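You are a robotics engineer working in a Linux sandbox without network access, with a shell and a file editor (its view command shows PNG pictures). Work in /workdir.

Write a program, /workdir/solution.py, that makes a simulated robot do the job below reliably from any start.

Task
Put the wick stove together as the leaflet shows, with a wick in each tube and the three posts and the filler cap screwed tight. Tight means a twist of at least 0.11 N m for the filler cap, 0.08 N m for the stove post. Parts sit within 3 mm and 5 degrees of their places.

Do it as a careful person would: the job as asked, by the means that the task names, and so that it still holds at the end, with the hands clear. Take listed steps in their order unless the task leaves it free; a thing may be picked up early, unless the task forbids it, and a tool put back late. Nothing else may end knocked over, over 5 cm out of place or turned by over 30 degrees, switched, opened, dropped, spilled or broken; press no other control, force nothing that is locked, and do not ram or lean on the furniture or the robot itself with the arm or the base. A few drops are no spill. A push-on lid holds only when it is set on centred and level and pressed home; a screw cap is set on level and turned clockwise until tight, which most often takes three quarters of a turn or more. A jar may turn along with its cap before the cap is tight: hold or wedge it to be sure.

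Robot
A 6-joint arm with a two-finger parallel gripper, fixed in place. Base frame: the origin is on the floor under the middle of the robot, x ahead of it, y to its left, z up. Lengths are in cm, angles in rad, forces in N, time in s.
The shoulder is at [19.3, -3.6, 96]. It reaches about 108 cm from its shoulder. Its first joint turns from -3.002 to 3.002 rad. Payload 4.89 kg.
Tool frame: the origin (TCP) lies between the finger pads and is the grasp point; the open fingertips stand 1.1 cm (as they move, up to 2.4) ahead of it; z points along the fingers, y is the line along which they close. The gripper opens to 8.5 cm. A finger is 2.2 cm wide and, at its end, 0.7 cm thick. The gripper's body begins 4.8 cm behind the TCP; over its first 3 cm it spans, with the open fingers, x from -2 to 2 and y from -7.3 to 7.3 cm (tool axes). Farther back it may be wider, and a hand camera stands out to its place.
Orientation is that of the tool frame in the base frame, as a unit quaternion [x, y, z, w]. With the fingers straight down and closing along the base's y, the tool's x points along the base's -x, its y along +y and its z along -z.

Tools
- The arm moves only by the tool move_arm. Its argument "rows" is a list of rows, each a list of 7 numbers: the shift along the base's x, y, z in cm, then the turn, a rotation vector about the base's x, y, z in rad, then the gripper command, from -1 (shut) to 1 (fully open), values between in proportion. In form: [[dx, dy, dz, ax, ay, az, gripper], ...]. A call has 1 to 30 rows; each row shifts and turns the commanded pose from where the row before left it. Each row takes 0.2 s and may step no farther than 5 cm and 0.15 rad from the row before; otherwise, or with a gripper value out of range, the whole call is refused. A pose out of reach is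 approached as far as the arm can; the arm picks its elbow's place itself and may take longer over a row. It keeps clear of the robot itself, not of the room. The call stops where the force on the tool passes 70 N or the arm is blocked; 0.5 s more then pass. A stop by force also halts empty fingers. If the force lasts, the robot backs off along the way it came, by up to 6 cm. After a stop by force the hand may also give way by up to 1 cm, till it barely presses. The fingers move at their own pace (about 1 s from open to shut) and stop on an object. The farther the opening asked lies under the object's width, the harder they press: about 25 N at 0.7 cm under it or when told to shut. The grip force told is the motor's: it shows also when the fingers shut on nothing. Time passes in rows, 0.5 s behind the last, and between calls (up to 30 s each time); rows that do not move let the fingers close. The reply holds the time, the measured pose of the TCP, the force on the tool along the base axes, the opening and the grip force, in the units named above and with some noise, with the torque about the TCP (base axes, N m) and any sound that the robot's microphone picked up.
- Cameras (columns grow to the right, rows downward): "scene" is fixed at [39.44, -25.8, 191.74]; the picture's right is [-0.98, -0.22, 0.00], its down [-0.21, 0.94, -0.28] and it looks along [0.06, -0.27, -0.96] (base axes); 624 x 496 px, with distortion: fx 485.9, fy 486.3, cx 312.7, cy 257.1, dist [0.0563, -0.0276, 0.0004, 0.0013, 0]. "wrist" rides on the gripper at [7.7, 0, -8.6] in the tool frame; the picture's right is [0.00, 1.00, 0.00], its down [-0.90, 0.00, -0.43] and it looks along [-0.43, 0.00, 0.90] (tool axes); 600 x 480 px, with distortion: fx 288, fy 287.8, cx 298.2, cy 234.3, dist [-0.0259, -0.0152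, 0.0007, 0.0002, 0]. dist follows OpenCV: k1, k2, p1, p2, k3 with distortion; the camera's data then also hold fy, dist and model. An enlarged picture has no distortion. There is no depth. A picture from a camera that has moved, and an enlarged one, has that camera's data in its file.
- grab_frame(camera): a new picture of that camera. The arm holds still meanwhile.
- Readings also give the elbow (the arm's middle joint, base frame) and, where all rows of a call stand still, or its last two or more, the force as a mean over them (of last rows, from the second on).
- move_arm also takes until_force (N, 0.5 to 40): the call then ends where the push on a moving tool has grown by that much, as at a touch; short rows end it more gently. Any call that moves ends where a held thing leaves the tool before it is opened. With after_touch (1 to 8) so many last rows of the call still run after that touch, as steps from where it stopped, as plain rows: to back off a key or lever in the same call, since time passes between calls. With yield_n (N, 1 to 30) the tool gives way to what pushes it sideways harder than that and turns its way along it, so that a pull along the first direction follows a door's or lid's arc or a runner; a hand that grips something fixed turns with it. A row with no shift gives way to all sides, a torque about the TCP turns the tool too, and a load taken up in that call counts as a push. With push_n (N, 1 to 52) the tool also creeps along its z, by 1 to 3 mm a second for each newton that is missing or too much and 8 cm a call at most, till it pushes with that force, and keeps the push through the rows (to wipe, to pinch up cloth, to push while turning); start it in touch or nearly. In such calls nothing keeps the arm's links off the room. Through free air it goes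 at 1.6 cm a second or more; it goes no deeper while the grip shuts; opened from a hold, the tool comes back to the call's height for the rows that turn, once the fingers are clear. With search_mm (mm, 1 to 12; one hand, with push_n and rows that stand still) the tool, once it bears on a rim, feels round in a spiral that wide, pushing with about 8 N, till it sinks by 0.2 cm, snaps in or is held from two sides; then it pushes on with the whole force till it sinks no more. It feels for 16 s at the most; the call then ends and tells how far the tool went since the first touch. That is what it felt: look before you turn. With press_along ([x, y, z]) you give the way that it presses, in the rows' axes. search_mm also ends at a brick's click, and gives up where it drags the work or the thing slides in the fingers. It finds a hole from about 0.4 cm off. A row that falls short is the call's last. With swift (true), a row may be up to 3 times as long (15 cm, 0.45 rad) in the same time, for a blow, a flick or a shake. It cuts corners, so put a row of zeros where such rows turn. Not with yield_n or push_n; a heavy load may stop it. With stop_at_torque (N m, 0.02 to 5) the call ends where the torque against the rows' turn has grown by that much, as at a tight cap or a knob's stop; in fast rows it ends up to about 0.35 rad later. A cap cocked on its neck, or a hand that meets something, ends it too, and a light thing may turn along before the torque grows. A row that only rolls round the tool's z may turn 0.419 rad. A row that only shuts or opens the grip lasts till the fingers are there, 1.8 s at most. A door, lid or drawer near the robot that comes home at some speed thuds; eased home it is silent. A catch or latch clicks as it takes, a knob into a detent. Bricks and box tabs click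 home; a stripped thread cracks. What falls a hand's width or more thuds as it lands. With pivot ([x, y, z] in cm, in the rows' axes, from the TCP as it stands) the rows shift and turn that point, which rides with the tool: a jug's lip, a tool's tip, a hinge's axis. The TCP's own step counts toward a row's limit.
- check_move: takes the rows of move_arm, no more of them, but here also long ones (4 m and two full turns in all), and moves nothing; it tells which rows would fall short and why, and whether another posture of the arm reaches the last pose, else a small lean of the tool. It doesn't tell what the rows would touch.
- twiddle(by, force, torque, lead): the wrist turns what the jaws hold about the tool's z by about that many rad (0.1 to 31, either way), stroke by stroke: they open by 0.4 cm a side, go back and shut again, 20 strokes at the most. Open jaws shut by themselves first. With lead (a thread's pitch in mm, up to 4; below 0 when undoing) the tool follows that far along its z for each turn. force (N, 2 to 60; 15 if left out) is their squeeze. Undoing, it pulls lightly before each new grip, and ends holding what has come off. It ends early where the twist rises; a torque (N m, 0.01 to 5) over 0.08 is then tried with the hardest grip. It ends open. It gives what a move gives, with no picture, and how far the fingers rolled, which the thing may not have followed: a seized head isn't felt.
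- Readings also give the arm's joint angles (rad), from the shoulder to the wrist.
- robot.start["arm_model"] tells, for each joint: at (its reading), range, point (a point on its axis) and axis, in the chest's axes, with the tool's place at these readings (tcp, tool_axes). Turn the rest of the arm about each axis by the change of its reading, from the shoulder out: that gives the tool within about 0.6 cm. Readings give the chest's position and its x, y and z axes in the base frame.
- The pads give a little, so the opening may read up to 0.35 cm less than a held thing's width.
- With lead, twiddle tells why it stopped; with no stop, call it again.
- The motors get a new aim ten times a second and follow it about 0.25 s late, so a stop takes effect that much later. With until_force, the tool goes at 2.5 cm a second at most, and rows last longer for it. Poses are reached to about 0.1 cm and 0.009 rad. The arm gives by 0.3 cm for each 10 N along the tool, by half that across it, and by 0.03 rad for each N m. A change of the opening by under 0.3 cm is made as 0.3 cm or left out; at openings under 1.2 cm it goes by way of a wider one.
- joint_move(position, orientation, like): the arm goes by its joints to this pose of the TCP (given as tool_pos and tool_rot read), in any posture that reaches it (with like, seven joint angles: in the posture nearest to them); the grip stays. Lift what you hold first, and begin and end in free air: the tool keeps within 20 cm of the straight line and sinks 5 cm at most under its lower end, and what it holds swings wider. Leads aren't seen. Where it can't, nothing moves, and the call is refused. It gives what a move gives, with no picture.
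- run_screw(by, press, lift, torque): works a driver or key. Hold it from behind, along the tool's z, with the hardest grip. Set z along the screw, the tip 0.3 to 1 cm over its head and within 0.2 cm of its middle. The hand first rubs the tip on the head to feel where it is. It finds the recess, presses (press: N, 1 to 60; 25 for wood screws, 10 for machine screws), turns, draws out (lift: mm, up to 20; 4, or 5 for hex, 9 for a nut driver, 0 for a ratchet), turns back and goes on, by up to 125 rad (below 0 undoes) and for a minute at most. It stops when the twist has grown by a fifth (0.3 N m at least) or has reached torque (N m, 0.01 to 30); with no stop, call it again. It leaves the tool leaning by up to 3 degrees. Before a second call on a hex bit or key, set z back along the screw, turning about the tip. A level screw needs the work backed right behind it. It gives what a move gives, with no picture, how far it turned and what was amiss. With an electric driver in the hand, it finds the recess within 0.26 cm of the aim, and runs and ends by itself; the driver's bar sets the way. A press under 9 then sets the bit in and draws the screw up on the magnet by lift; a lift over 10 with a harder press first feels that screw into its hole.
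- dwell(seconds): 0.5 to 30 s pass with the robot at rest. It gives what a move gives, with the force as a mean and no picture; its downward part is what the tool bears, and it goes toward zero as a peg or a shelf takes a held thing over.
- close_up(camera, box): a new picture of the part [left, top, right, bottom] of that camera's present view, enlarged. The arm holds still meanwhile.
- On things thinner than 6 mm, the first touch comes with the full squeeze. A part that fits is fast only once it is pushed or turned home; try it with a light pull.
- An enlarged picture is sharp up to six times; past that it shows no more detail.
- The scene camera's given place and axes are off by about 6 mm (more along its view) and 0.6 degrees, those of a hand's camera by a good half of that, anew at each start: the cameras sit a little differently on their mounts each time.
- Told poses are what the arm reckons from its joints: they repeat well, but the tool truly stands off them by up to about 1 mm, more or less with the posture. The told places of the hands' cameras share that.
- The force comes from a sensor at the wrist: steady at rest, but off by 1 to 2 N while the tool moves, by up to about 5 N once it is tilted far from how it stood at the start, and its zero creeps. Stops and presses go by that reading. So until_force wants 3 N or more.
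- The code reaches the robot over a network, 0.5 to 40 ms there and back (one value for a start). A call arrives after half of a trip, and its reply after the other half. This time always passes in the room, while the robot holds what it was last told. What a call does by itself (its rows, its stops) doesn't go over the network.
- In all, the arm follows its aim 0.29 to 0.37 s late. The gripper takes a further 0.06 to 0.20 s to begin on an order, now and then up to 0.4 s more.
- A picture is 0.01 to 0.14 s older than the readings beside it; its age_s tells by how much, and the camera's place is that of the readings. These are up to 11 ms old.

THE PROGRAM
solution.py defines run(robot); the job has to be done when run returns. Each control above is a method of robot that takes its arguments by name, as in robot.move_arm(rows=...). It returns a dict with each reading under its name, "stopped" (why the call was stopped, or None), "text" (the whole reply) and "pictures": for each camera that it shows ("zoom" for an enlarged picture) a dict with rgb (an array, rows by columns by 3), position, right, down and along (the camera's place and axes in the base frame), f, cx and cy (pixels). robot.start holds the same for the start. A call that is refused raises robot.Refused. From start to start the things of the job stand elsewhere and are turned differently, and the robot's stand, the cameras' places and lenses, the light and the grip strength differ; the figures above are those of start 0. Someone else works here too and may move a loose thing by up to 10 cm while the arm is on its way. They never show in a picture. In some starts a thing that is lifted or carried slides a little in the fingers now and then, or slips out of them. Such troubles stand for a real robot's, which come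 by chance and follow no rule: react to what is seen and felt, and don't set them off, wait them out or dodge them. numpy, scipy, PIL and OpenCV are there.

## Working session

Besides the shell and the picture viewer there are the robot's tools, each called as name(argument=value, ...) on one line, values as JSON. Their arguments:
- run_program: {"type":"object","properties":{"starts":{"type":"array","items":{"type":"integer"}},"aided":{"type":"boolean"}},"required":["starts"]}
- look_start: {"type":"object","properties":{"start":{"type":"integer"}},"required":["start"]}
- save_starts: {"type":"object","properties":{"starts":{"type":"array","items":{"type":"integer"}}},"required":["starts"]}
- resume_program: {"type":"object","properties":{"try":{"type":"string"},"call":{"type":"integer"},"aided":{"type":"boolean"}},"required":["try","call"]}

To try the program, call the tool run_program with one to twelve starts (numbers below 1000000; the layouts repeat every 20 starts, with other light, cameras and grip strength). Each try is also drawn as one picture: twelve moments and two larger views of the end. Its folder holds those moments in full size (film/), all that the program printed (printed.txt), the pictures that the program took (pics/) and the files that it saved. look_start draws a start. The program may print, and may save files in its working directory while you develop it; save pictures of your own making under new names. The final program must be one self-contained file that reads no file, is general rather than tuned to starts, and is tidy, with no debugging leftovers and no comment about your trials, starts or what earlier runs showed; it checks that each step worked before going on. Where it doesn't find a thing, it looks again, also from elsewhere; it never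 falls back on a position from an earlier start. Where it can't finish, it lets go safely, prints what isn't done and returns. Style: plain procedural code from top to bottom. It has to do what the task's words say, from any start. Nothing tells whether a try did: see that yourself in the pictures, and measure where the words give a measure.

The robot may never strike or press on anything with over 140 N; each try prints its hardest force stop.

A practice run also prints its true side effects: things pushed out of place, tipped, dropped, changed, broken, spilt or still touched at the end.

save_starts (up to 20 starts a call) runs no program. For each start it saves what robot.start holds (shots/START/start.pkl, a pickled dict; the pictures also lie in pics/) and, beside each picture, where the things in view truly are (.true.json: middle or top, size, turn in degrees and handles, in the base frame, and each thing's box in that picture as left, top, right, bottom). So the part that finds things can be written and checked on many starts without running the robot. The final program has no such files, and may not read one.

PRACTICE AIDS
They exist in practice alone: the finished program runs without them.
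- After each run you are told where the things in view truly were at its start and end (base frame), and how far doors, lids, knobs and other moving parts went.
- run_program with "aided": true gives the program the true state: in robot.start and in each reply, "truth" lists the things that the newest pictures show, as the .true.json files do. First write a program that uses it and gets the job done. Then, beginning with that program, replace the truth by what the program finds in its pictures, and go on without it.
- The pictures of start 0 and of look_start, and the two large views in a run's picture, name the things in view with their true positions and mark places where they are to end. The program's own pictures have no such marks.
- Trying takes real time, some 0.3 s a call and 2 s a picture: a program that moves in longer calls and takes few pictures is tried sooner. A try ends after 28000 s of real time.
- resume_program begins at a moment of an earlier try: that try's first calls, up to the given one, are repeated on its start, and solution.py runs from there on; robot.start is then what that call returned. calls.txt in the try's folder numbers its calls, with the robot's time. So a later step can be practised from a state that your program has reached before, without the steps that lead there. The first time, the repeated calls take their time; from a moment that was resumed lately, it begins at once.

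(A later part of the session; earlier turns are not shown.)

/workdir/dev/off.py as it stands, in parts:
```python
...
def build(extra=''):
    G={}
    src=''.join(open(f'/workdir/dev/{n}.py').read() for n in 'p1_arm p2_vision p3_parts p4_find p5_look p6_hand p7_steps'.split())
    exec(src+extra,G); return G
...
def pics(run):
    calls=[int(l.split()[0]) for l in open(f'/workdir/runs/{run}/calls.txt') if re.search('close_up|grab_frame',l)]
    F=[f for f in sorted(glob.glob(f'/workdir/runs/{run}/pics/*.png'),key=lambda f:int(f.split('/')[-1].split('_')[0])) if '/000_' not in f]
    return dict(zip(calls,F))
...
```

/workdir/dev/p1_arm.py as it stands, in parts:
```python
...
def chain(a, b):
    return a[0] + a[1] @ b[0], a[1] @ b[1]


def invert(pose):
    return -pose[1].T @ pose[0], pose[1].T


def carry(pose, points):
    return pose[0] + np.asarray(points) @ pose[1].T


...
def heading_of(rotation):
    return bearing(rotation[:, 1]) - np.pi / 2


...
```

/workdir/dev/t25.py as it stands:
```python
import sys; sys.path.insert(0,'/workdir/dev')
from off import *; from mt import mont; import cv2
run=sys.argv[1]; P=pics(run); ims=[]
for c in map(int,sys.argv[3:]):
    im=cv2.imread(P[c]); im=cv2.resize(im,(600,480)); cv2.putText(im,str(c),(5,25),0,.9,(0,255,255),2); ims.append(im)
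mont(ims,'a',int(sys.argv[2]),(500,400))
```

View /workdir/view/a.png

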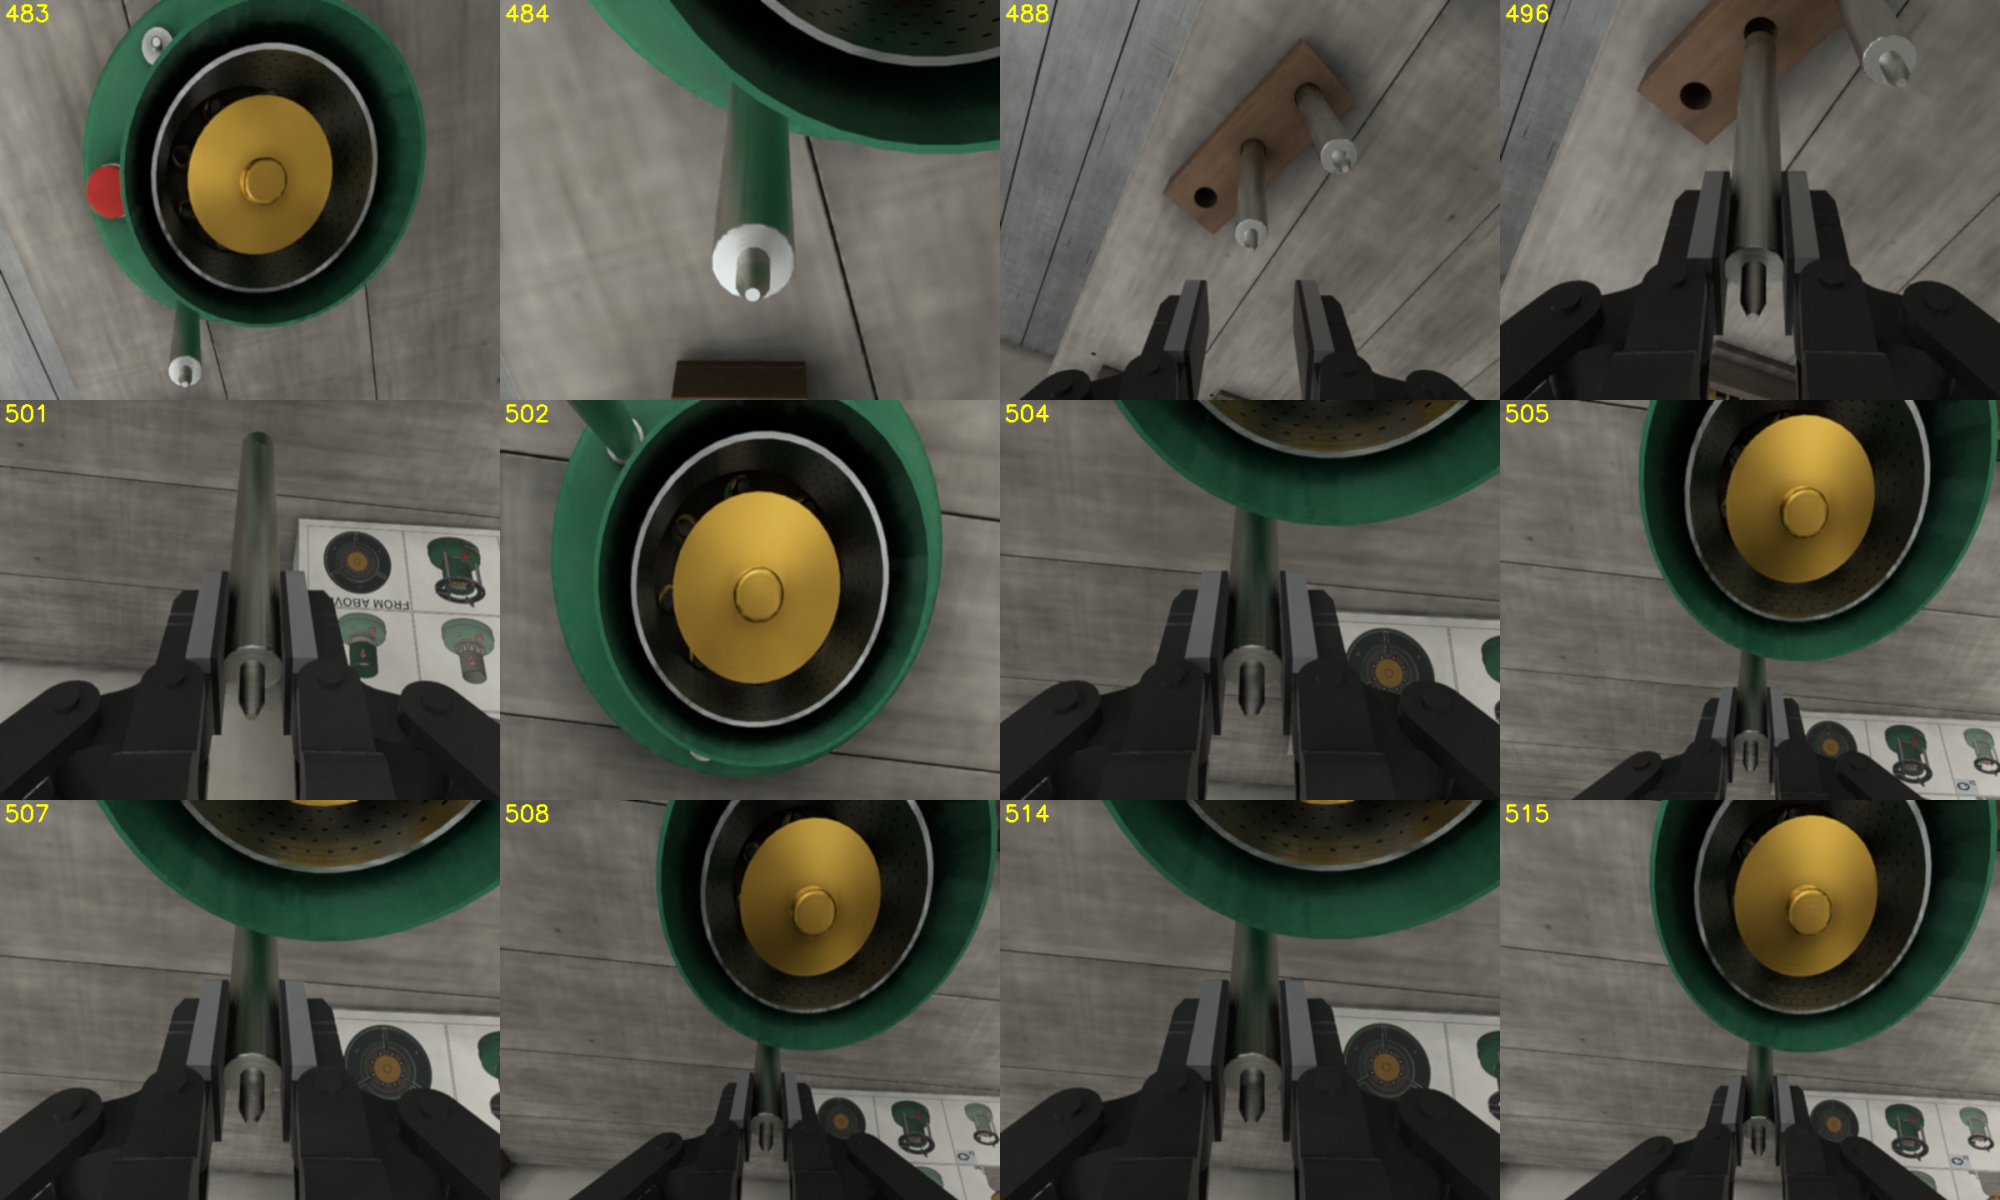

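```bash
cd /workdir; python3 dev/t25.py 075_start95 4 557 563 564 578 581 591 600 612 633 636 683 1146
```

```text
(no output)
```

View /workdir/view/a.png

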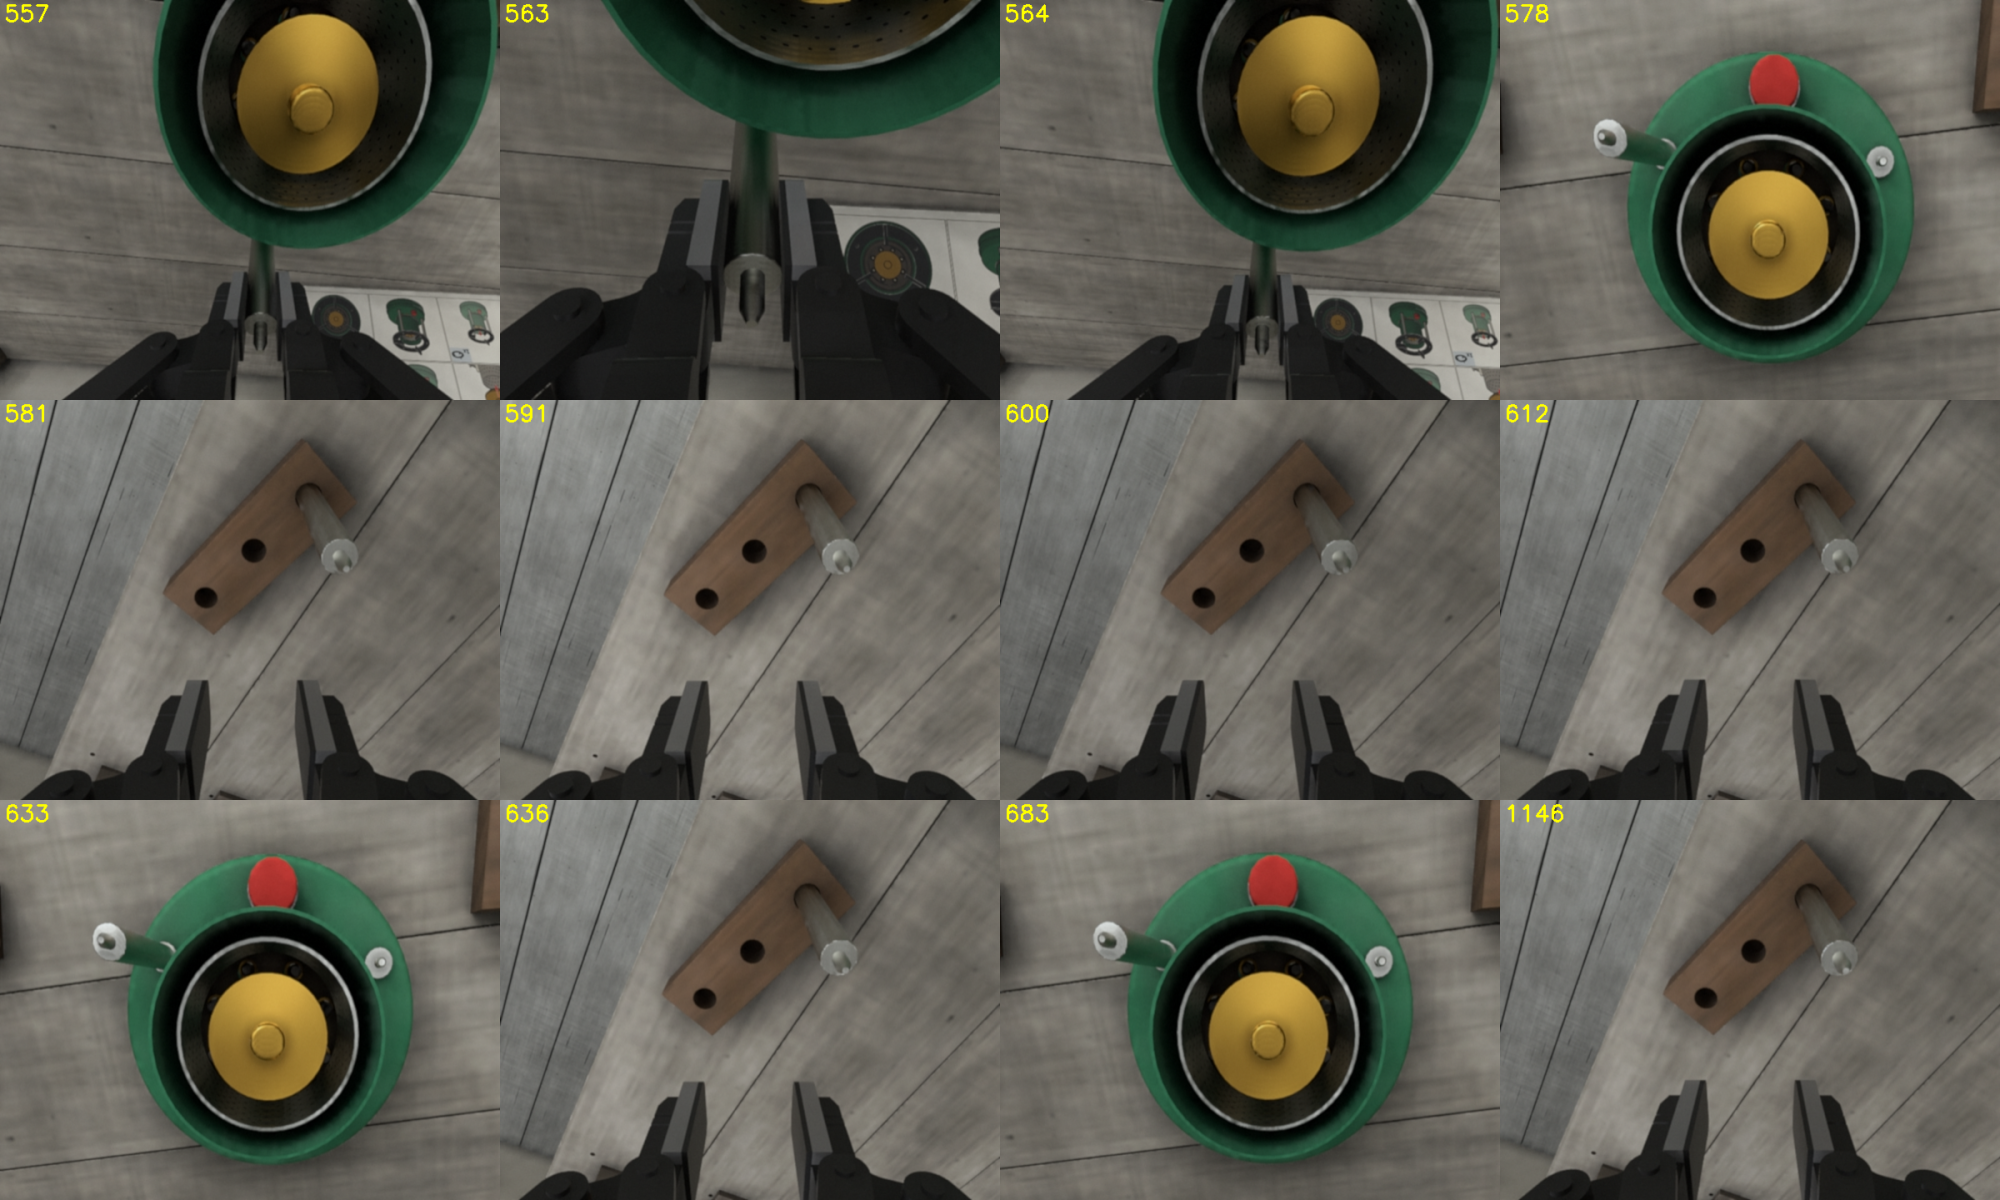

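```bash
cd /workdir; cat dev/p2_vision.py dev/p4_find.py
```

```text
# ---------------------------------------------------------------- shapes
# A shape has solids, which hide what lies behind them, and edges to look for in pictures.


def barrel(radius, low, high, bore=0.0, at=(0.0, 0.0)):
    return SimpleNamespace(round=True, radius=radius, bore=bore, low=low, high=high,
                           at=np.array([at[0], at[1], 0.0]))


def brick(low, high, angle=0.0):
    return SimpleNamespace(round=False, low=np.array(low, float), high=np.array(high, float),
                           axes=spin(angle))


def hoop(radius, z, at=(0.0, 0.0)):
    """Points and tangents of a level circle."""
    count = int(np.clip(30 * radius, 20, 100))
    angles = (np.arange(count) + 0.5) * 2 * np.pi / count
    cos, sin, zero = np.cos(angles), np.sin(angles), np.zeros(count)
    return np.stack([at[0] + radius * cos, at[1] + radius * sin, z + zero, -sin, cos, zero], 1)


def line(start, end, count=12):
    along = np.subtract(end, start)
    points = start + np.outer((np.arange(count) + 0.5) / count, along)
    return np.hstack([points, np.tile(along / np.linalg.norm(along), (count, 1))])


def shape(solids, edges, flanks=()):
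    """Flanks are barrels whose two outlines count as edges, too."""
    return SimpleNamespace(solids=list(solids), edges=np.vstack(edges), flanks=list(flanks))


def slab_span(start, along, low, high):
    """The part of each segment that lies between two planes."""
    along = np.where(np.abs(along) < 1e-9, 1e-9, along)
    a, b = (low - start) / along, (high - start) / along
    return np.minimum(a, b), np.maximum(a, b)


def hidden(points, eye, solids, shrink=0.02):
    """Tells for each point whether a solid stands between it and the eye."""
    blocked = np.zeros(len(points), bool)
    for solid in solids:
        if solid.round:
            start, along = points - solid.at, eye - points
            enter, leave = slab_span(start[:, 2], along[:, 2], solid.low + shrink, solid.high - shrink)
            enter, leave = np.maximum(enter, 0), np.minimum(leave, 1)
            start, along = start[:, :2], along[:, :2]
            closest = -(start * along).sum(1) / ((along * along).sum(1) + 1e-9)
            near, first, last = (np.linalg.norm(start + t[:, None] * along, axis=1)
                                 for t in (np.clip(closest, enter, leave), enter, leave))
            blocked |= ((enter < leave) & (near < solid.radius - shrink)
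                        & (np.maximum(first, last) > solid.bore + shrink * (solid.bore > 0)))
        else:
            enter, leave = slab_span(points @ solid.axes, (eye - points) @ solid.axes,
                                     solid.low + shrink, solid.high - shrink)
            blocked |= np.maximum(enter.max(1), 0) < np.minimum(leave.min(1), 1)
    return blocked


def distances(points, solids):
    """How far each point lies from the nearest of the solids."""
    nearest = np.full(points.shape[:-1], np.inf)
    for solid in solids:
        if solid.round:
            out = flat_distance(points, solid.at)
            gaps = np.stack([np.maximum(out - solid.radius, solid.bore - out),
                             np.maximum(points[..., 2] - solid.high, solid.low - points[..., 2])], -1)
        else:
            gaps = np.maximum(points @ solid.axes - solid.high, solid.low - points @ solid.axes)
        nearest = np.minimum(nearest, np.linalg.norm(np.maximum(gaps, 0), axis=-1))
    return nearest


def hand_solids(opening):
    """Fingers, links and palm in the tool frame."""
    half, tip = opening / 2, tip_length(opening)
    solids = [brick((-3.2, -4.0, -14), (3.2, 4.0, -6.5))]
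    for angle in (0, np.pi):
        solids.append(brick((-1.2, half - 0.04, tip - 4.0), (1.2, half + 1.35, tip + 0.08), angle))
        solids.append(brick((-2.0, 0.6 * half, -9.0), (2.0, half + 3.4, tip - 4.4), angle))
    return solids


def body_solids(opening):
    """Knuckles, body and camera in the tool frame."""
    span = 5.0 + 0.28 * opening
    return [brick((-2.0, -span, -9.5), (2.0, span, -6.0)), barrel(3.9, -24, -8.0),
            brick((-5.6, -1.8, -13.0), (0.0, 1.8, -8.8)), brick((4.0, -1.9, -13.5), (10.2, 1.9, -8.3))]


def outline(view, form, pose):
    """The edge points of a shape that the view can see, and their tangents, in its own frame."""
    eye = carry(invert(pose), view.pose[0])
    edges = [form.edges]
    for flank in form.flanks:
        distance = flat_distance(eye, flank.at)
        if distance > 1.5 * flank.radius:
            for side in (-1, 1):
                angle = bearing(eye - flank.at) + side * np.arccos(flank.radius / distance)
                foot = flank.at + flank.radius * ray(angle)
                count = int(np.clip(5 * (flank.high - flank.low), 6, 30))
                edges.append(line(foot + flank.low * UP, foot + flank.high * UP, count))
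    edges = np.vstack(edges)
    edges = edges[~hidden(edges[:, :3], eye, form.solids)]
    points = carry(pose, edges[:, :3])
    keep = in_view(view, points, 4)
    for place, solids in view.blockers:
        back = invert(place)
        keep &= ~hidden(carry(back, points), carry(back, view.pose[0]), solids)
    return edges[keep, :3], edges[keep, 3:]


# ---------------------------------------------------------------- pictures


def make_view(picture):
    axes = np.array([picture["right"], picture["down"], picture["along"]], float).T
    told = (np.array(picture["position"], float), Rotation.from_matrix(axes).as_matrix())
    rgb = np.asarray(picture["rgb"], np.float32)
    smooth, level = cv2.GaussianBlur(rgb, (0, 0), 0.8), cv2.GaussianBlur(rgb, (0, 0), 4) + 15
    slopes = [cv2.Sobel(smooth, -1, *order) / (8 * level) for order in ((1, 0), (0, 1))]
    return SimpleNamespace(
        rgb=rgb, slopes=slopes, told=told, pose=told, blockers=[], masks=None,
        free=np.ones(rgb.shape[:2], np.float32),
        focal=np.array([picture["f"], picture.get("fy", picture["f"])]),
        centre=np.array([picture["cx"], picture["cy"]]), dist=picture.get("dist"))


def project(view, points):
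    local = (points - view.pose[0]) @ view.pose[1]
    flat = local[..., :2] / np.maximum(local[..., 2:], 1e-3)
    if view.dist is not None:
        k1, k2, p1, p2 = view.dist[:4]
        x, y = np.clip(flat[..., 0], -9, 9), np.clip(flat[..., 1], -9, 9)
        r2 = np.minimum(x * x + y * y, 2.2)
        scale = 1 + k1 * r2 + k2 * r2 * r2
        flat = np.stack([x * scale + 2 * p1 * x * y + p2 * (r2 + 2 * x * x),
                         y * scale + 2 * p2 * x * y + p1 * (r2 + 2 * y * y)], -1)
    return flat * view.focal + view.centre


def in_view(view, points, margin=0):
    pixels = project(view, points)
    return ((pixels >= margin) & (pixels <= np.array(view.rgb.shape[1::-1]) - 1 - margin)).all(-1)


def pixel_size(view, point):
    return (point - view.pose[0]) @ view.pose[1][:, 2] / view.focal[0]


def sample(image, pixels):
    """The image at an array of pixel places with two leading axes."""
    return cv2.remap(image, pixels.astype(np.float32), None, cv2.INTER_LINEAR)


def normals_in(view, points, tangents):
    along = project(view, points + 0.01 * tangents) - project(view, points)
    along /= np.linalg.norm(along, axis=-1, keepdims=True) + 1e-9
    return np.stack([along[..., 1], -along[..., 0]], -1)


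def edge_field(gx, gy, soft=0.06):
    """Edge direction as a doubled angle, with a length that saturates with the contrast."""
    xx, xy, yy = (gx * gx).sum(-1), (gx * gy).sum(-1), (gy * gy).sum(-1)
    strength = np.sqrt(xx + yy) + 1e-6
    return np.dstack([xx - yy, 2 * xy]) / (strength * (strength + soft))[..., None]


# ---------------------------------------------------------------- fitting shapes to pictures


def sweep(views, form, poses, shifts, step):
    """The best of the poses, each tried at all the shifts, which lie a step apart."""
    scores = np.zeros((len(poses), len(shifts)))
    for view in views:
        blur = max(0.4 * step / pixel_size(view, poses[0][0]), 0.5)
        field = cv2.GaussianBlur(edge_field(*view.slopes), (0, 0), blur)
        for score, pose in zip(scores, poses):
            points, tangents = outline(view, form, pose)
            if len(points) < 10:
                continue
            every = len(points) // 350 + 1
            points = carry(pose, points[::every])
            nx, ny = normals_in(view, points, tangents[::every] @ pose[1].T).T
            seen = sample(field, project(view, points + shifts[:, None]))
            score += (seen[..., 0] * (nx * nx - ny * ny) + seen[..., 1] * 2 * nx * ny).mean(1)
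    best, shift = np.unravel_index(scores.argmax(), scores.shape)
    return shifted(poses[best], shifts[shift])


def grid(step, *spans):
    """Shifts on a lattice that reaches out to each of the given vectors, either way."""
    shifts = np.zeros((1, 3))
    for span in spans:
        count = int(np.ceil(np.linalg.norm(span) / step))
        offsets = np.outer(np.linspace(-1, 1, 2 * count + 1), span)
        shifts = (shifts[:, None] + offsets).reshape(-1, 3)
    return shifts


def level_sweep(views, form, poses, slack, step):
    """The best of the poses, each tried within slack of its place at the same height."""
    return sweep(views, form, poses, grid(step, slack * ray(0), slack * ray(np.pi / 2)), step)


def match_edges(view, form, pose, reach):
    """For each visible edge point: the nearest clear edge in the picture, and a weight."""
    local, tangents = outline(view, form, pose)
    if len(local) == 0:
        return local, np.zeros((0, 2)), np.zeros((0, 2)), np.zeros(0)
    points = carry(pose, local)
    pixels, normals = project(view, points), normals_in(view, points, tangents @ pose[1].T)
    along = normals[:, ::-1] * (-1, 1)
    offsets = np.arange(-reach - 1, reach + 1.01, 0.5)
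    probes = pixels[:, None] + offsets[:, None] * normals[:, None]
    gx, gy = (sum(sample(slope, probes + k * along[:, None]) for k in (-1.5, 0, 1.5)) / 3
              for slope in view.slopes)
    across, lengthwise = (np.linalg.norm(gx * d[:, :1, None] + gy * d[:, 1:, None], axis=2)
                          for d in (normals, along))
    before, middle, after = across[:, :-2], across[:, 1:-1], across[:, 2:]
    peak = (middle >= before) & (middle > after) & (lengthwise[:, 1:-1] < 0.6 * middle)
    clarity = peak * np.clip(middle - 0.015, 0, None) / (middle + 0.04)
    best = (clarity * np.exp(-(offsets[1:-1] / reach) ** 2)).argmax(1)
    before, middle, after, weight = (a[np.arange(len(best)), best] for a in (before, middle, after, clarity))
    bend = 2 * middle - before - after + 1e-9
    offset = offsets[best + 1] + np.clip(0.25 * (after - before) / bend, -0.5, 0.5)
    return local, pixels + offset[:, None] * normals, normals, weight


def solve(misses, weights, values, spreads, scale):
    """Robust least squares; each value is drawn toward zero according to its spread."""
    values, free = values.copy(), np.flatnonzero(spreads)
    for _ in range(4):
        miss = misses(values)
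        slope = np.stack([(misses(values + 1e-4 * np.eye(len(values))[k]) - miss) / 1e-4 for k in free], 1)
        trust = weights / (1 + (miss / scale) ** 2) ** 2
        pull = 1 / spreads[free] ** 2
        values[free] -= np.linalg.solve(slope.T @ (trust[:, None] * slope) + np.diag(pull),
                                        slope.T @ (trust * miss) + pull * values[free])
    return values


def refine(views, form, pose, spreads, axes=np.eye(3), reach=5.0, pivot=None):
    """Fits the pose to the edges. Spreads: how far it may shift and turn about the axes.

    Returns the pose and the share of its visible edges that the pictures bear out.
    """
    pivot = pose[0] if pivot is None else pivot

    def posed(values):
        return shifted(swung(pose, turn(axes @ values[3:]), pivot), axes @ values[:3])

    def misses(values):
        place = posed(values)
        return np.concatenate([((project(view, carry(place, local)) - found) * normals).sum(1)
                               for view, (local, found, normals, _) in zip(views, matches)])

    values = np.zeros(6)
    close = max(1.2, 0.03 / pixel_size(views[0], pose[0]))
    for width in (reach * close / 1.2, 2.5 * close, 2 * close, 1.7 * close):
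        matches = [match_edges(view, form, posed(values), width) for view in views]
        weights = np.concatenate([match[3] for match in matches])
        if len(weights) < 15:
            return pose, 0.0
        values = solve(misses, weights, values, np.asarray(spreads, float), 0.6 * width)
    return posed(values), float(np.mean((np.abs(misses(values)) < close) & (weights > 0.15)))


# ---------------------------------------------------------------- spotting parts from afar

CELL = 0.5


def soft_step(value, low, high):
    return np.clip((value - low) / (high - low), 0, 1)


def colour_masks(view):
    """How much each pixel looks like each colour; most of any view is grey."""
    logs = np.log(cv2.GaussianBlur(view.rgb, (0, 0), 0.8) + 8)
    light = logs.mean(2)
    lit = light > np.percentile(light, 35)
    red, green, blue = np.moveaxis(logs - np.median((logs - light[..., None])[lit], axis=0), 2, 0)
    dim = np.median(light[lit]) - light
    return {
        "green": soft_step(green - red, 0.15, 0.4) * soft_step(green - blue, 0.08, 0.2),
        "red": soft_step(red - green, 0.7, 1.0),
        "yellow": soft_step(green - blue, 0.4, 0.7) * soft_step(red - green, 0.0, 0.1)
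        * soft_step(red - green, 0.7, 0.5),
        "wood": soft_step(red - green, 0.08, 0.16) * soft_step(red - blue, 0.7, 0.5) * soft_step(dim, 1.2, 0.9),
        "dark": soft_step(dim, 0.35, 0.75) * soft_step(np.abs(red - green), 0.35, 0.2),
        "bare": soft_step(np.ptp([red, green, blue], axis=0), 0.2, 0.12) * soft_step(dim, 0.8, 0.6)
        * soft_step(dim, -0.3, -0.2)}


def annulus(inner, outer, order=0):
    """A mean over a ring of cells; with an order of 2 it answers to edges that run round it."""
    count = int(outer / CELL) + 1
    x, y = np.meshgrid(*[np.arange(-count, count + 1) * CELL] * 2)
    band = soft_step(np.hypot(x, y), inner - CELL, inner) * soft_step(np.hypot(x, y), outer + CELL, outer)
    return band * np.exp(1j * order * np.arctan2(y, x)) / band.sum()


def spot(views, thing, table, middle, span):
    """The likeliest places of a part within span of middle, best first."""
    offsets = np.arange(-span - 14, span + 14.01, CELL)
    x, y = np.meshgrid(middle[0] + offsets, middle[1] + offsets)
    score = np.zeros(x.shape)
    for colour, height, inner, outer, weight in thing.marks:
        points = np.dstack([x, y, np.full(x.shape, table + height)])
        total, count = np.zeros(x.shape), np.zeros(x.shape)
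        for view in views:
            view.masks = view.masks or colour_masks(view)
            pixels = project(view, points)
            free = sample(view.free, pixels)
            if colour == "edge":
                flat = np.log(sample(cv2.GaussianBlur(view.rgb, (0, 0), 0.8), pixels) + 8)
                field = edge_field(*(cv2.Sobel(flat, -1, *order) / 8 for order in ((1, 0), (0, 1))), 0.1)
                kernel = annulus(inner, outer, 2)
                total += cv2.filter2D(field[..., 0] * free, -1, kernel.real)
                total += cv2.filter2D(field[..., 1] * free, -1, kernel.imag)
            else:
                total += cv2.filter2D(sample(view.masks[colour], pixels) * free, -1, annulus(inner, outer).real)
            count += cv2.filter2D(free, -1, annulus(inner, outer).real)
        score += weight * total / np.maximum(count, 0.7)
    score[np.hypot(x - middle[0], y - middle[1]) > span] = -1
    places = []
    for _ in range(4):
        best = np.unravel_index(score.argmax(), score.shape)
        places.append((np.array([x[best], y[best], table]), score[best]))
        score[np.hypot(x - x[best], y - y[best]) < thing.radius + 2] = -1
    return places
```

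```bash
cd /workdir; cat dev/p5_look.py
```

```text
# ---------------------------------------------------------------- what stands where
# A piece stands on the bench (on is None), on another piece, or is held by the arm.
# Home: what it was taken from, and its pose there. Seat: the pose that it is to have on the tank.
# Blocked: grasps at which the hand met something. Doubts: places where it was taken to be, in vain.
# Lost: the place on the bench where it went missing. Facing: its likely turn, and by how much that may be off.
# Cleared: the places on the bench from which standing pieces were taken, each with the radius left free.

USUAL_BENCH_HEIGHT = 73.0

bench = SimpleNamespace(height=USUAL_BENCH_HEIGHT, middle=None, pieces=[], overviews=[], cleared=[], tank=None)


def add_piece(its_kind, on=None, pose=None):
    bench.pieces.append(SimpleNamespace(kind=its_kind, on=on, pose=pose, home=None, seat=None,
                                        blocked=[], doubts=[], lost=None, facing=(np.eye(3), np.pi)))
    return bench.pieces[-1]


def is_known(piece):
    return piece.pose is not None and (piece.on is None or is_known(piece.on))


def pose_of(piece):
    return piece.pose if piece.on is None else chain(pose_of(piece.on), piece.pose)


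def put(piece, pose, on):
    piece.on, piece.pose = on, pose if on is None else chain(invert(pose_of(on)), pose)


def middle_of(piece, pose):
    return carry(pose, piece.kind.height / 2 * UP)


def riders(piece):
    return [other for other in bench.pieces if other.on is piece]


def others(piece):
    return [other for other in bench.pieces
            if other is not piece and other.on is not piece and is_known(other)]


def loaded_form(piece, exact):
    """The shape of a piece with what stands on it; if exact, without the edges of parts that have play."""
    def moved(barrels, place):
        return [barrel(b.radius, b.low + place[0][2], b.high + place[0][2], b.bore, carry(place, b.at))
                for b in barrels if b.round]

    form = piece.kind.form
    solids, edges, flanks = list(form.solids), [form.edges], list(form.flanks)
    for rider in riders(piece):
        place, form = rider.pose, rider.kind.form
        solids += moved(form.solids, place)
        if rider.kind in SLEEVES:
            solids += moved([barrel(rider.kind.radius, 0, SHADE)], place)
        if rider.kind in SNUG or not exact:
            flanks += moved(form.flanks, place)
            edges.append(np.hstack([carry(place, form.edges[:, :3]), form.edges[:, 3:] @ place[1].T]))
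    return shape(solids, edges, flanks)


def bounds(piece, margin):
    """Points round a piece and what stands on it."""
    points = [carry(pose_of(piece), hoop(piece.kind.radius + margin, z)[:, :3])
              for z in (-margin / 2, piece.kind.height + margin / 2)]
    return np.vstack(points + [bounds(rider, margin) for rider in riders(piece)])


# ---------------------------------------------------------------- looking


def look(around=None):
    """A picture from the hand's camera, enlarged to the given points if there are any."""
    size = np.array(arm.optics.rgb.shape[1::-1])
    if around is None:
        view = make_view(arm.robot.grab_frame(camera="wrist")["pictures"]["wrist"])
    else:
        arm.optics.pose = chain(chain(arm.pose, arm.mount), arm.lens)
        pixels = np.clip(project(arm.optics, around), 0, size)
        half = size / 2 * np.clip(np.max(np.ptp(pixels, axis=0) / size), 1 / 6, 0.99)
        middle = np.clip((pixels.min(0) + pixels.max(0)) / 2, half, size - 1 - half)
        box = [float(x) for x in (*(middle - half), *(middle + half))]
        view = make_view(arm.robot.close_up(camera="wrist", box=box)["pictures"]["zoom"])
    arm.pose, view.read = chain(view.told, invert(arm.mount)), read_pose(arm.reply)
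    arm.bias = (arm.bias[0] + 0.3 * (arm.pose[0] - view.read[0] - arm.bias[0]),
                turn(0.3 * turn_between(arm.bias[1] @ view.read[1], arm.pose[1])) @ arm.bias[1])
    view.pose, view.hand = chain(view.told, arm.lens), (arm.pose, hand_solids(arm.reply["width"]))
    if around is None:
        coarse = np.dstack(np.meshgrid(*[np.arange(2, length, 4.0) for length in size]))
        rays = np.dstack([(coarse - view.centre) / view.focal, np.ones(coarse.shape[:2])])
        covered = hidden(carry(arm.mount, 40 * rays.reshape(-1, 3)), arm.mount[0], view.hand[1])
        covered = cv2.dilate(covered.reshape(coarse.shape[:2]).astype(np.float32), np.ones((5, 5)))
        view.free = cv2.resize(1 - covered, tuple(size))
    return view


def shows(view, place):
    return sample(view.free, project(view, place[None, None]))[0, 0] > 0.5


def prepare(views, piece, place, exact=False):
    """Tells the views what may hide a piece at that place, and gives its shape."""
    near = [(pose_of(other), other.kind.form.solids) for other in others(piece)
            if flat_distance(pose_of(other)[0], place) < 25]
    for view in views:
        view.blockers = [view.hand] + near
    return loaded_form(piece, exact)


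def fit_standing(piece, views, pose, slack, swing=0.0):
    """Fits a piece that stands on the bench within slack of a pose, turned by swing at most.

    Loose parts on it help to find its place, but only what is fast on it tells its turn.
    """
    form, step = prepare(views, piece, pose[0]), np.clip(slack / 6, 0.1, 0.3)
    swing, spreads = min(swing, piece.kind.period / 2), (0.3, 0.3, 0, 0, 0, 0.05 * bool(piece.kind.period))
    angles = np.linspace(-swing, swing, 2 * int(swing * piece.kind.radius / (1.5 * step)) + 1)
    turns = [spin(angle - angles.mean()) @ pose[1] for angle in angles]
    pose = level_sweep(views, form, [(pose[0], rotation) for rotation in turns], slack, step)
    if any(rider.kind not in SNUG for rider in riders(piece)):
        form = loaded_form(piece, True)
        pose = level_sweep(views, form, [(pose[0], rotation) for rotation in turns], 0.45, 0.15)
    return refine(views, form, pose, spreads)


def fit_lying(piece, views, pose, slack, swing):
    """The same for a tube or rod on its side, which may rest on the edge of something flat."""
    middle, step = middle_of(piece, pose), np.clip(slack / 6, 0.1, 0.4)
    form = prepare(views, piece, middle)
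    angles = np.linspace(-swing, swing, 2 * int(swing * piece.kind.height / (3 * step)) + 3)
    pose = level_sweep(views, form, [swung(pose, spin(angle), middle) for angle in angles], slack, step)
    return refine(views, form, pose, (0.3, 0.3, 0.05, 0.01, 0.01, 0.05), pivot=middle_of(piece, pose))


def is_taken(place, piece):
    """Tells whether another piece stands where this one would."""
    return any(flat_distance(other.pose[0], place) < (1.0 if other is bench.tank else 0.6) * other.kind.radius
               for other in others(piece) if other.on is None and other.kind is not RING)


def bareness(points):
    """How bare the bench looked at the start, at an array of points with two leading axes."""
    return np.max([sample(view.bare, project(view, points)) for view in bench.overviews], axis=0)


def standing_places(piece, views, middle, span):
    """Where a piece may stand within span of middle: poses, each with its merit."""
    for place, score in spot(views, piece.kind, bench.height, middle, span):
        showing = [view for view in views if shows(view, place)]
        if score > 0.3 and showing and not is_taken(place, piece):
            pose, quality = fit_standing(piece, showing, (place, piece.facing[0]), 2.0, piece.facing[1])
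            yield pose, score + quality


def fallen_places(piece, views, middle, span):
    """The same for a tube or rod that has fallen: round where it went missing, and on free bench."""
    for place in middle + grid(8, span * ray(0), span * ray(np.pi / 2)):
        showing, away = [view for view in views if shows(view, place)], flat_distance(place, piece.lost)
        bare = bareness(place + hoop(3, 0)[None, :, :3]).mean() > 0.3
        if len(showing) < 2 or away > 26 and not (bare and 40 < flat_distance(place, BASE_AXIS) < 110):
            continue
        fits = []
        if piece.kind in (WICK, POST):
            fits.append(fit_standing(piece, showing, (place, np.eye(3)), 4.2))
        if piece.kind in (WICK, NARROW):
            foot = place + piece.kind.radius * UP - piece.kind.height / 2 * ray(0)
            fits.append(fit_lying(piece, showing, (foot, turn([0, np.pi / 2, 0])), 4.2, np.pi / 2))
        for pose, quality in fits:
            if sum(len(outline(view, piece.kind.form, pose)[0]) > 70 for view in showing) > 1:
                yield pose, 4 * quality - 1.3 - away / 100


def identify(piece, views, middle, span):
    """Looks for a piece in wide views within span of middle, and notes where it is."""
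    piece.on, piece.pose, best = None, None, 0.9
    places = list(standing_places(piece, views, middle, span))
    if piece.lost is not None:
        places += fallen_places(piece, views, middle, span)
    for pose, merit in places:
        merit -= 0.2 * sum(flat_distance(pose[0], doubt) < 2 for doubt in piece.doubts)
        if merit > best:
            piece.pose, best = pose, merit
    return piece.pose is not None


def sight(piece):
    """Measures a piece on the bench from where the hand is, also if it has been moved nearby."""
    for _ in range(2):
        fit = fit_lying if lies(piece.pose) else fit_standing
        pose, quality = fit(piece, [look(bounds(piece, 1.2))], piece.pose, 0.9, 0.08)
        if quality > 0.55:
            piece.pose = pose
            return True
        piece.doubts.append(piece.pose[0])
        if piece.lost is None:
            piece.lost = piece.pose[0]
        if not identify(piece, [look()], piece.pose[0], 14):
            break
    return False


def look_around(swings, distance):
    """Wide views of the bench from high up, at these bearings from the middle of the work."""
    views, out = [], bench.middle - BASE_AXIS
    for swing in swings:
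        heading = bearing(out) + swing
        place = BASE_AXIS + np.clip(np.hypot(*out[:2]) - 4, 52, 68) * distance * ray(heading)
        if not riders(arm):
            arm.grip = 1.0
        travel(within_reach((place, hand_turn(heading, 0.1)), bench.height + 46))
        views.append(look())
    return views


def look_near(place):
    """Wide views of a place on the bench from three sides."""
    views = []
    for roll in (0.2, 1.6, -1.3):
        travel(within_reach(viewpoint(place, 40, roll), bench.height + 32))
        views.append(look())
    return views


def search(piece):
    """Looks for a piece from one set of viewpoints after the other."""
    if piece.lost is not None and identify(piece, look_near(piece.lost), piece.lost, 24):
        return
    for swings, distance in (((0.4, 0, -0.4), 1.0), ((-0.7, -0.2, 0.25, 0.7), 1.12), ((1.2, 0.1, -1.2), 0.8)):
        if identify(piece, look_around(swings, distance), bench.middle, 70):
            return
    raise Trouble(f"the {piece.kind.name} is not to be seen")


def viewpoint(point, distance, roll, lean=0.0):
    """The pose of the hand whose camera has the point straight ahead."""
    rotation = hand_turn(arm_heading(point) + roll, lean)
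    return point - rotation @ (arm.mount[0] + distance * arm.mount[1][:, 2]), rotation


def fit_tank_freely(view, swing):
    """Fits the tank in a view whose camera may be well off its told place, also along its line of sight."""
    place, rotation = bench.tank.pose
    form = prepare([view], bench.tank, place)
    poses = [(place + depth * view.pose[1][:, 2], spin(angle) @ rotation)
             for depth in np.linspace(-2, 2, 7) for angle in np.arange(-swing, swing + 0.01, 0.04)]
    pose = level_sweep([view], form, poses, 2.0, 0.25)
    for _ in range(2):
        pose, quality = refine([view], form, pose, (1, 1, 1, 0.01, 0.01, 0.05))
    return pose, quality


def calibrate():
    """Looks at the tank from all sides to learn how the camera sits and how high the bench is."""
    tank, views = bench.tank, []
    for distance, roll, lean in ((32, 0.3, -0.4), (23, 1.9, 0), (32, 1.0, 0.25), (22, 0.2, 0),
                                 (24, -0.6, 0.4), (23, -1.8, 0), (30, -1.2, -0.4), (21, -0.2, -0.25)):
        hand = viewpoint(tank.pose[0] + BOSS_TOP * UP, distance, roll, lean)
        if reachable(hand):
            move(hand) if views else travel(hand)
            settle(hand)
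            view = look(bounds(tank, 0.5))
            view.tank, quality = fit_tank_freely(view, 0.04 if views else np.pi)
            if quality > 0.65:
                views.append(view)
                tank.pose = (tank.pose[0], spin(bearing(view.tank[1][:, 0])))
    if len(views) < 5:
        return False
    matches = [match_edges(view, TANK.form, view.tank, 2.5) for view in views]

    def misses(values):
        pose = (views[0].tank[0] + values[6:9], spin(values[9]) @ tank.pose[1])
        found = []
        for view, (local, pixels, normals, _) in zip(views, matches):
            view.pose = chain(view.told, (values[:3], turn(values[3:6])))
            found.append(((project(view, carry(pose, local)) - pixels) * normals).sum(1))
        return np.concatenate(found)

    values, weights = np.zeros(10), np.concatenate([match[3] for match in matches])
    for scale in (50, 5, 1.5):
        values = solve(misses, weights, values, np.array([0.4] * 3 + [0.008] * 3 + [2, 2, 2, 0.1]), scale)
    if np.median(np.abs(misses(values))) > 1.0:
        return False
    arm.lens = (values[:3], turn(values[3:6]))
    tank.pose = (views[0].tank[0] + values[6:9], spin(values[9]) @ tank.pose[1])
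    bench.height = tank.pose[0][2]
    offsets = np.linalg.lstsq(np.vstack([np.hstack([view.read[1], np.eye(3)]) for view in views]),
                              np.concatenate([view.told[0] - view.read[0] for view in views]), rcond=None)[0]
    turns = Rotation.from_matrix([view.read[1].T @ view.told[1] for view in views])
    arm.mount, arm.bias = (offsets[:3], turns.mean().as_matrix()), (offsets[3:], np.eye(3))
    take_reply(arm.reply)
    return True


def survey(robot):
    """Finds the tank, calibrates on it, and notes where the other things lie."""
    scene = make_view(robot.start["pictures"]["scene"])
    eye, along = scene.pose[0], scene.pose[1][:, 2]
    bench.middle = eye + along * (bench.height - eye[2]) / along[2]
    place, score = spot([scene], TANK, bench.height, bench.middle, 60)[0]
    if score > 0.6:
        bench.middle = place
    bench.overviews = look_around((0.5, 0, -0.5), 1.0)
    identify(bench.tank, bench.overviews, bench.middle, 70)
    for attempt in range(4):
        if attempt or not is_known(bench.tank):
            search(bench.tank)
        if calibrate():
            break
    else:
        raise Trouble("the tank could not be measured")
    bench.middle, bench.tank.facing = bench.tank.pose[0], (bench.tank.pose[1], 1.0)
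    for view in bench.overviews:
        view.pose = chain(view.told, arm.lens)
        view.bare = cv2.erode(view.masks["bare"] * view.free, np.ones((9, 9)))
    for piece in bench.pieces:
        if piece.on is None and piece is not bench.tank:
            identify(piece, bench.overviews, bench.middle, 65)
```

```bash
cd /workdir; cat > dev/t26.py <<'E'
import sys; sys.path.insert(0,'/workdir/dev')
from off import *
np.set_printoptions(suppress=True,precision=3,linewidth=200)
G=build(); globals().update({k:v for k,v in G.items() if k not in('view','state')})
run=sys.argv[1]; P=pics(run)
J=json.load(open(f'/workdir/runs/{run}/pics/000_wrist.json')) if os.path.exists(f'/workdir/runs/{run}/pics/000_wrist.json') else None
mount=(np.array([7.684,0.006,-8.607]),Rotation.from_matrix(np.array([[0,1,0],[-.9,0,-.43],[-.43,0,.9]]).T).as_matrix())
for c in map(int,sys.argv[2:]):
    j=json.load(open(P[c][:-4]+'.json')); told=(np.array(j['position']),Rotation.from_matrix(np.array([j['right'],j['down'],j['along']]).T).as_matrix())
    h=chain(told,invert(mount)); print(c,h[0],'z',h[1][:,2],'head %.3f'%heading_of(h[1]),'foot',carry(h,[0,0,13.1]))
E
python3 dev/t26.py 075_start95 463 468 471 476 496 501 504 507 514 521 528 535 542 549 556 563
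```

```text
463 [ 20.491 -72.396  90.464] z [-0.    -0.001 -1.   ] head -2.109 foot [ 20.486 -72.415  77.364]
468 [ 42.664 -60.718 106.9  ] z [ 0.003 -0.001 -1.   ] head -0.400 foot [ 42.707 -60.734  93.8  ]
471 [ 42.632 -60.804  94.101] z [ 0.004 -0.01  -1.   ] head -0.409 foot [ 42.683 -60.933  81.002]
476 [ 42.656 -60.724  92.572] z [ 0.007  0.    -1.   ] head -0.410 foot [ 42.749 -60.72   79.473]
496 [ 24.808 -69.753  90.599] z [-0.029 -0.095 -0.995] head -1.852 foot [ 24.428 -70.998  77.563]
501 [ 55.618 -66.266 109.171] z [ 0.075 -0.065 -0.995] head -0.673 foot [ 56.606 -67.118  96.136]
504 [ 55.607 -66.294  94.433] z [ 0.084 -0.071 -0.994] head -0.673 foot [ 56.71  -67.229  81.413]
507 [ 55.468 -66.071  94.45 ] z [ 0.111 -0.095 -0.989] head -0.682 foot [ 56.925 -67.319  81.492]
514 [ 55.451 -66.094  94.542] z [ 0.112 -0.103 -0.988] head -0.673 foot [ 56.924 -67.442  81.595]
521 [ 55.523 -66.088  94.48 ] z [ 0.117 -0.102 -0.988] head -0.671 foot [ 57.054 -67.428  81.539]
528 [ 55.379 -66.123  94.508] z [ 0.117 -0.104 -0.988] head -0.680 foot [ 56.905 -67.486  81.568]
535 [ 55.417 -66.091  94.504] z [ 0.116 -0.104 -0.988] head -0.680 foot [ 56.941 -67.448  81.564]
542 [ 55.454 -66.098  94.589] z [ 0.116 -0.103 -0.988] head -0.680 foot [ 56.973 -67.452  81.648]
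549 [ 55.434 -66.119  94.53 ] z [ 0.116 -0.103 -0.988] head -0.680 foot [ 56.953 -67.474  81.589]
556 [ 55.422 -66.175  94.515] z [ 0.116 -0.103 -0.988] head -0.680 foot [ 56.94  -67.52   81.573]
563 [ 55.422 -66.091  94.59 ] z [ 0.116 -0.103 -0.988] head -0.680 foot [ 56.941 -67.445  81.649]
```

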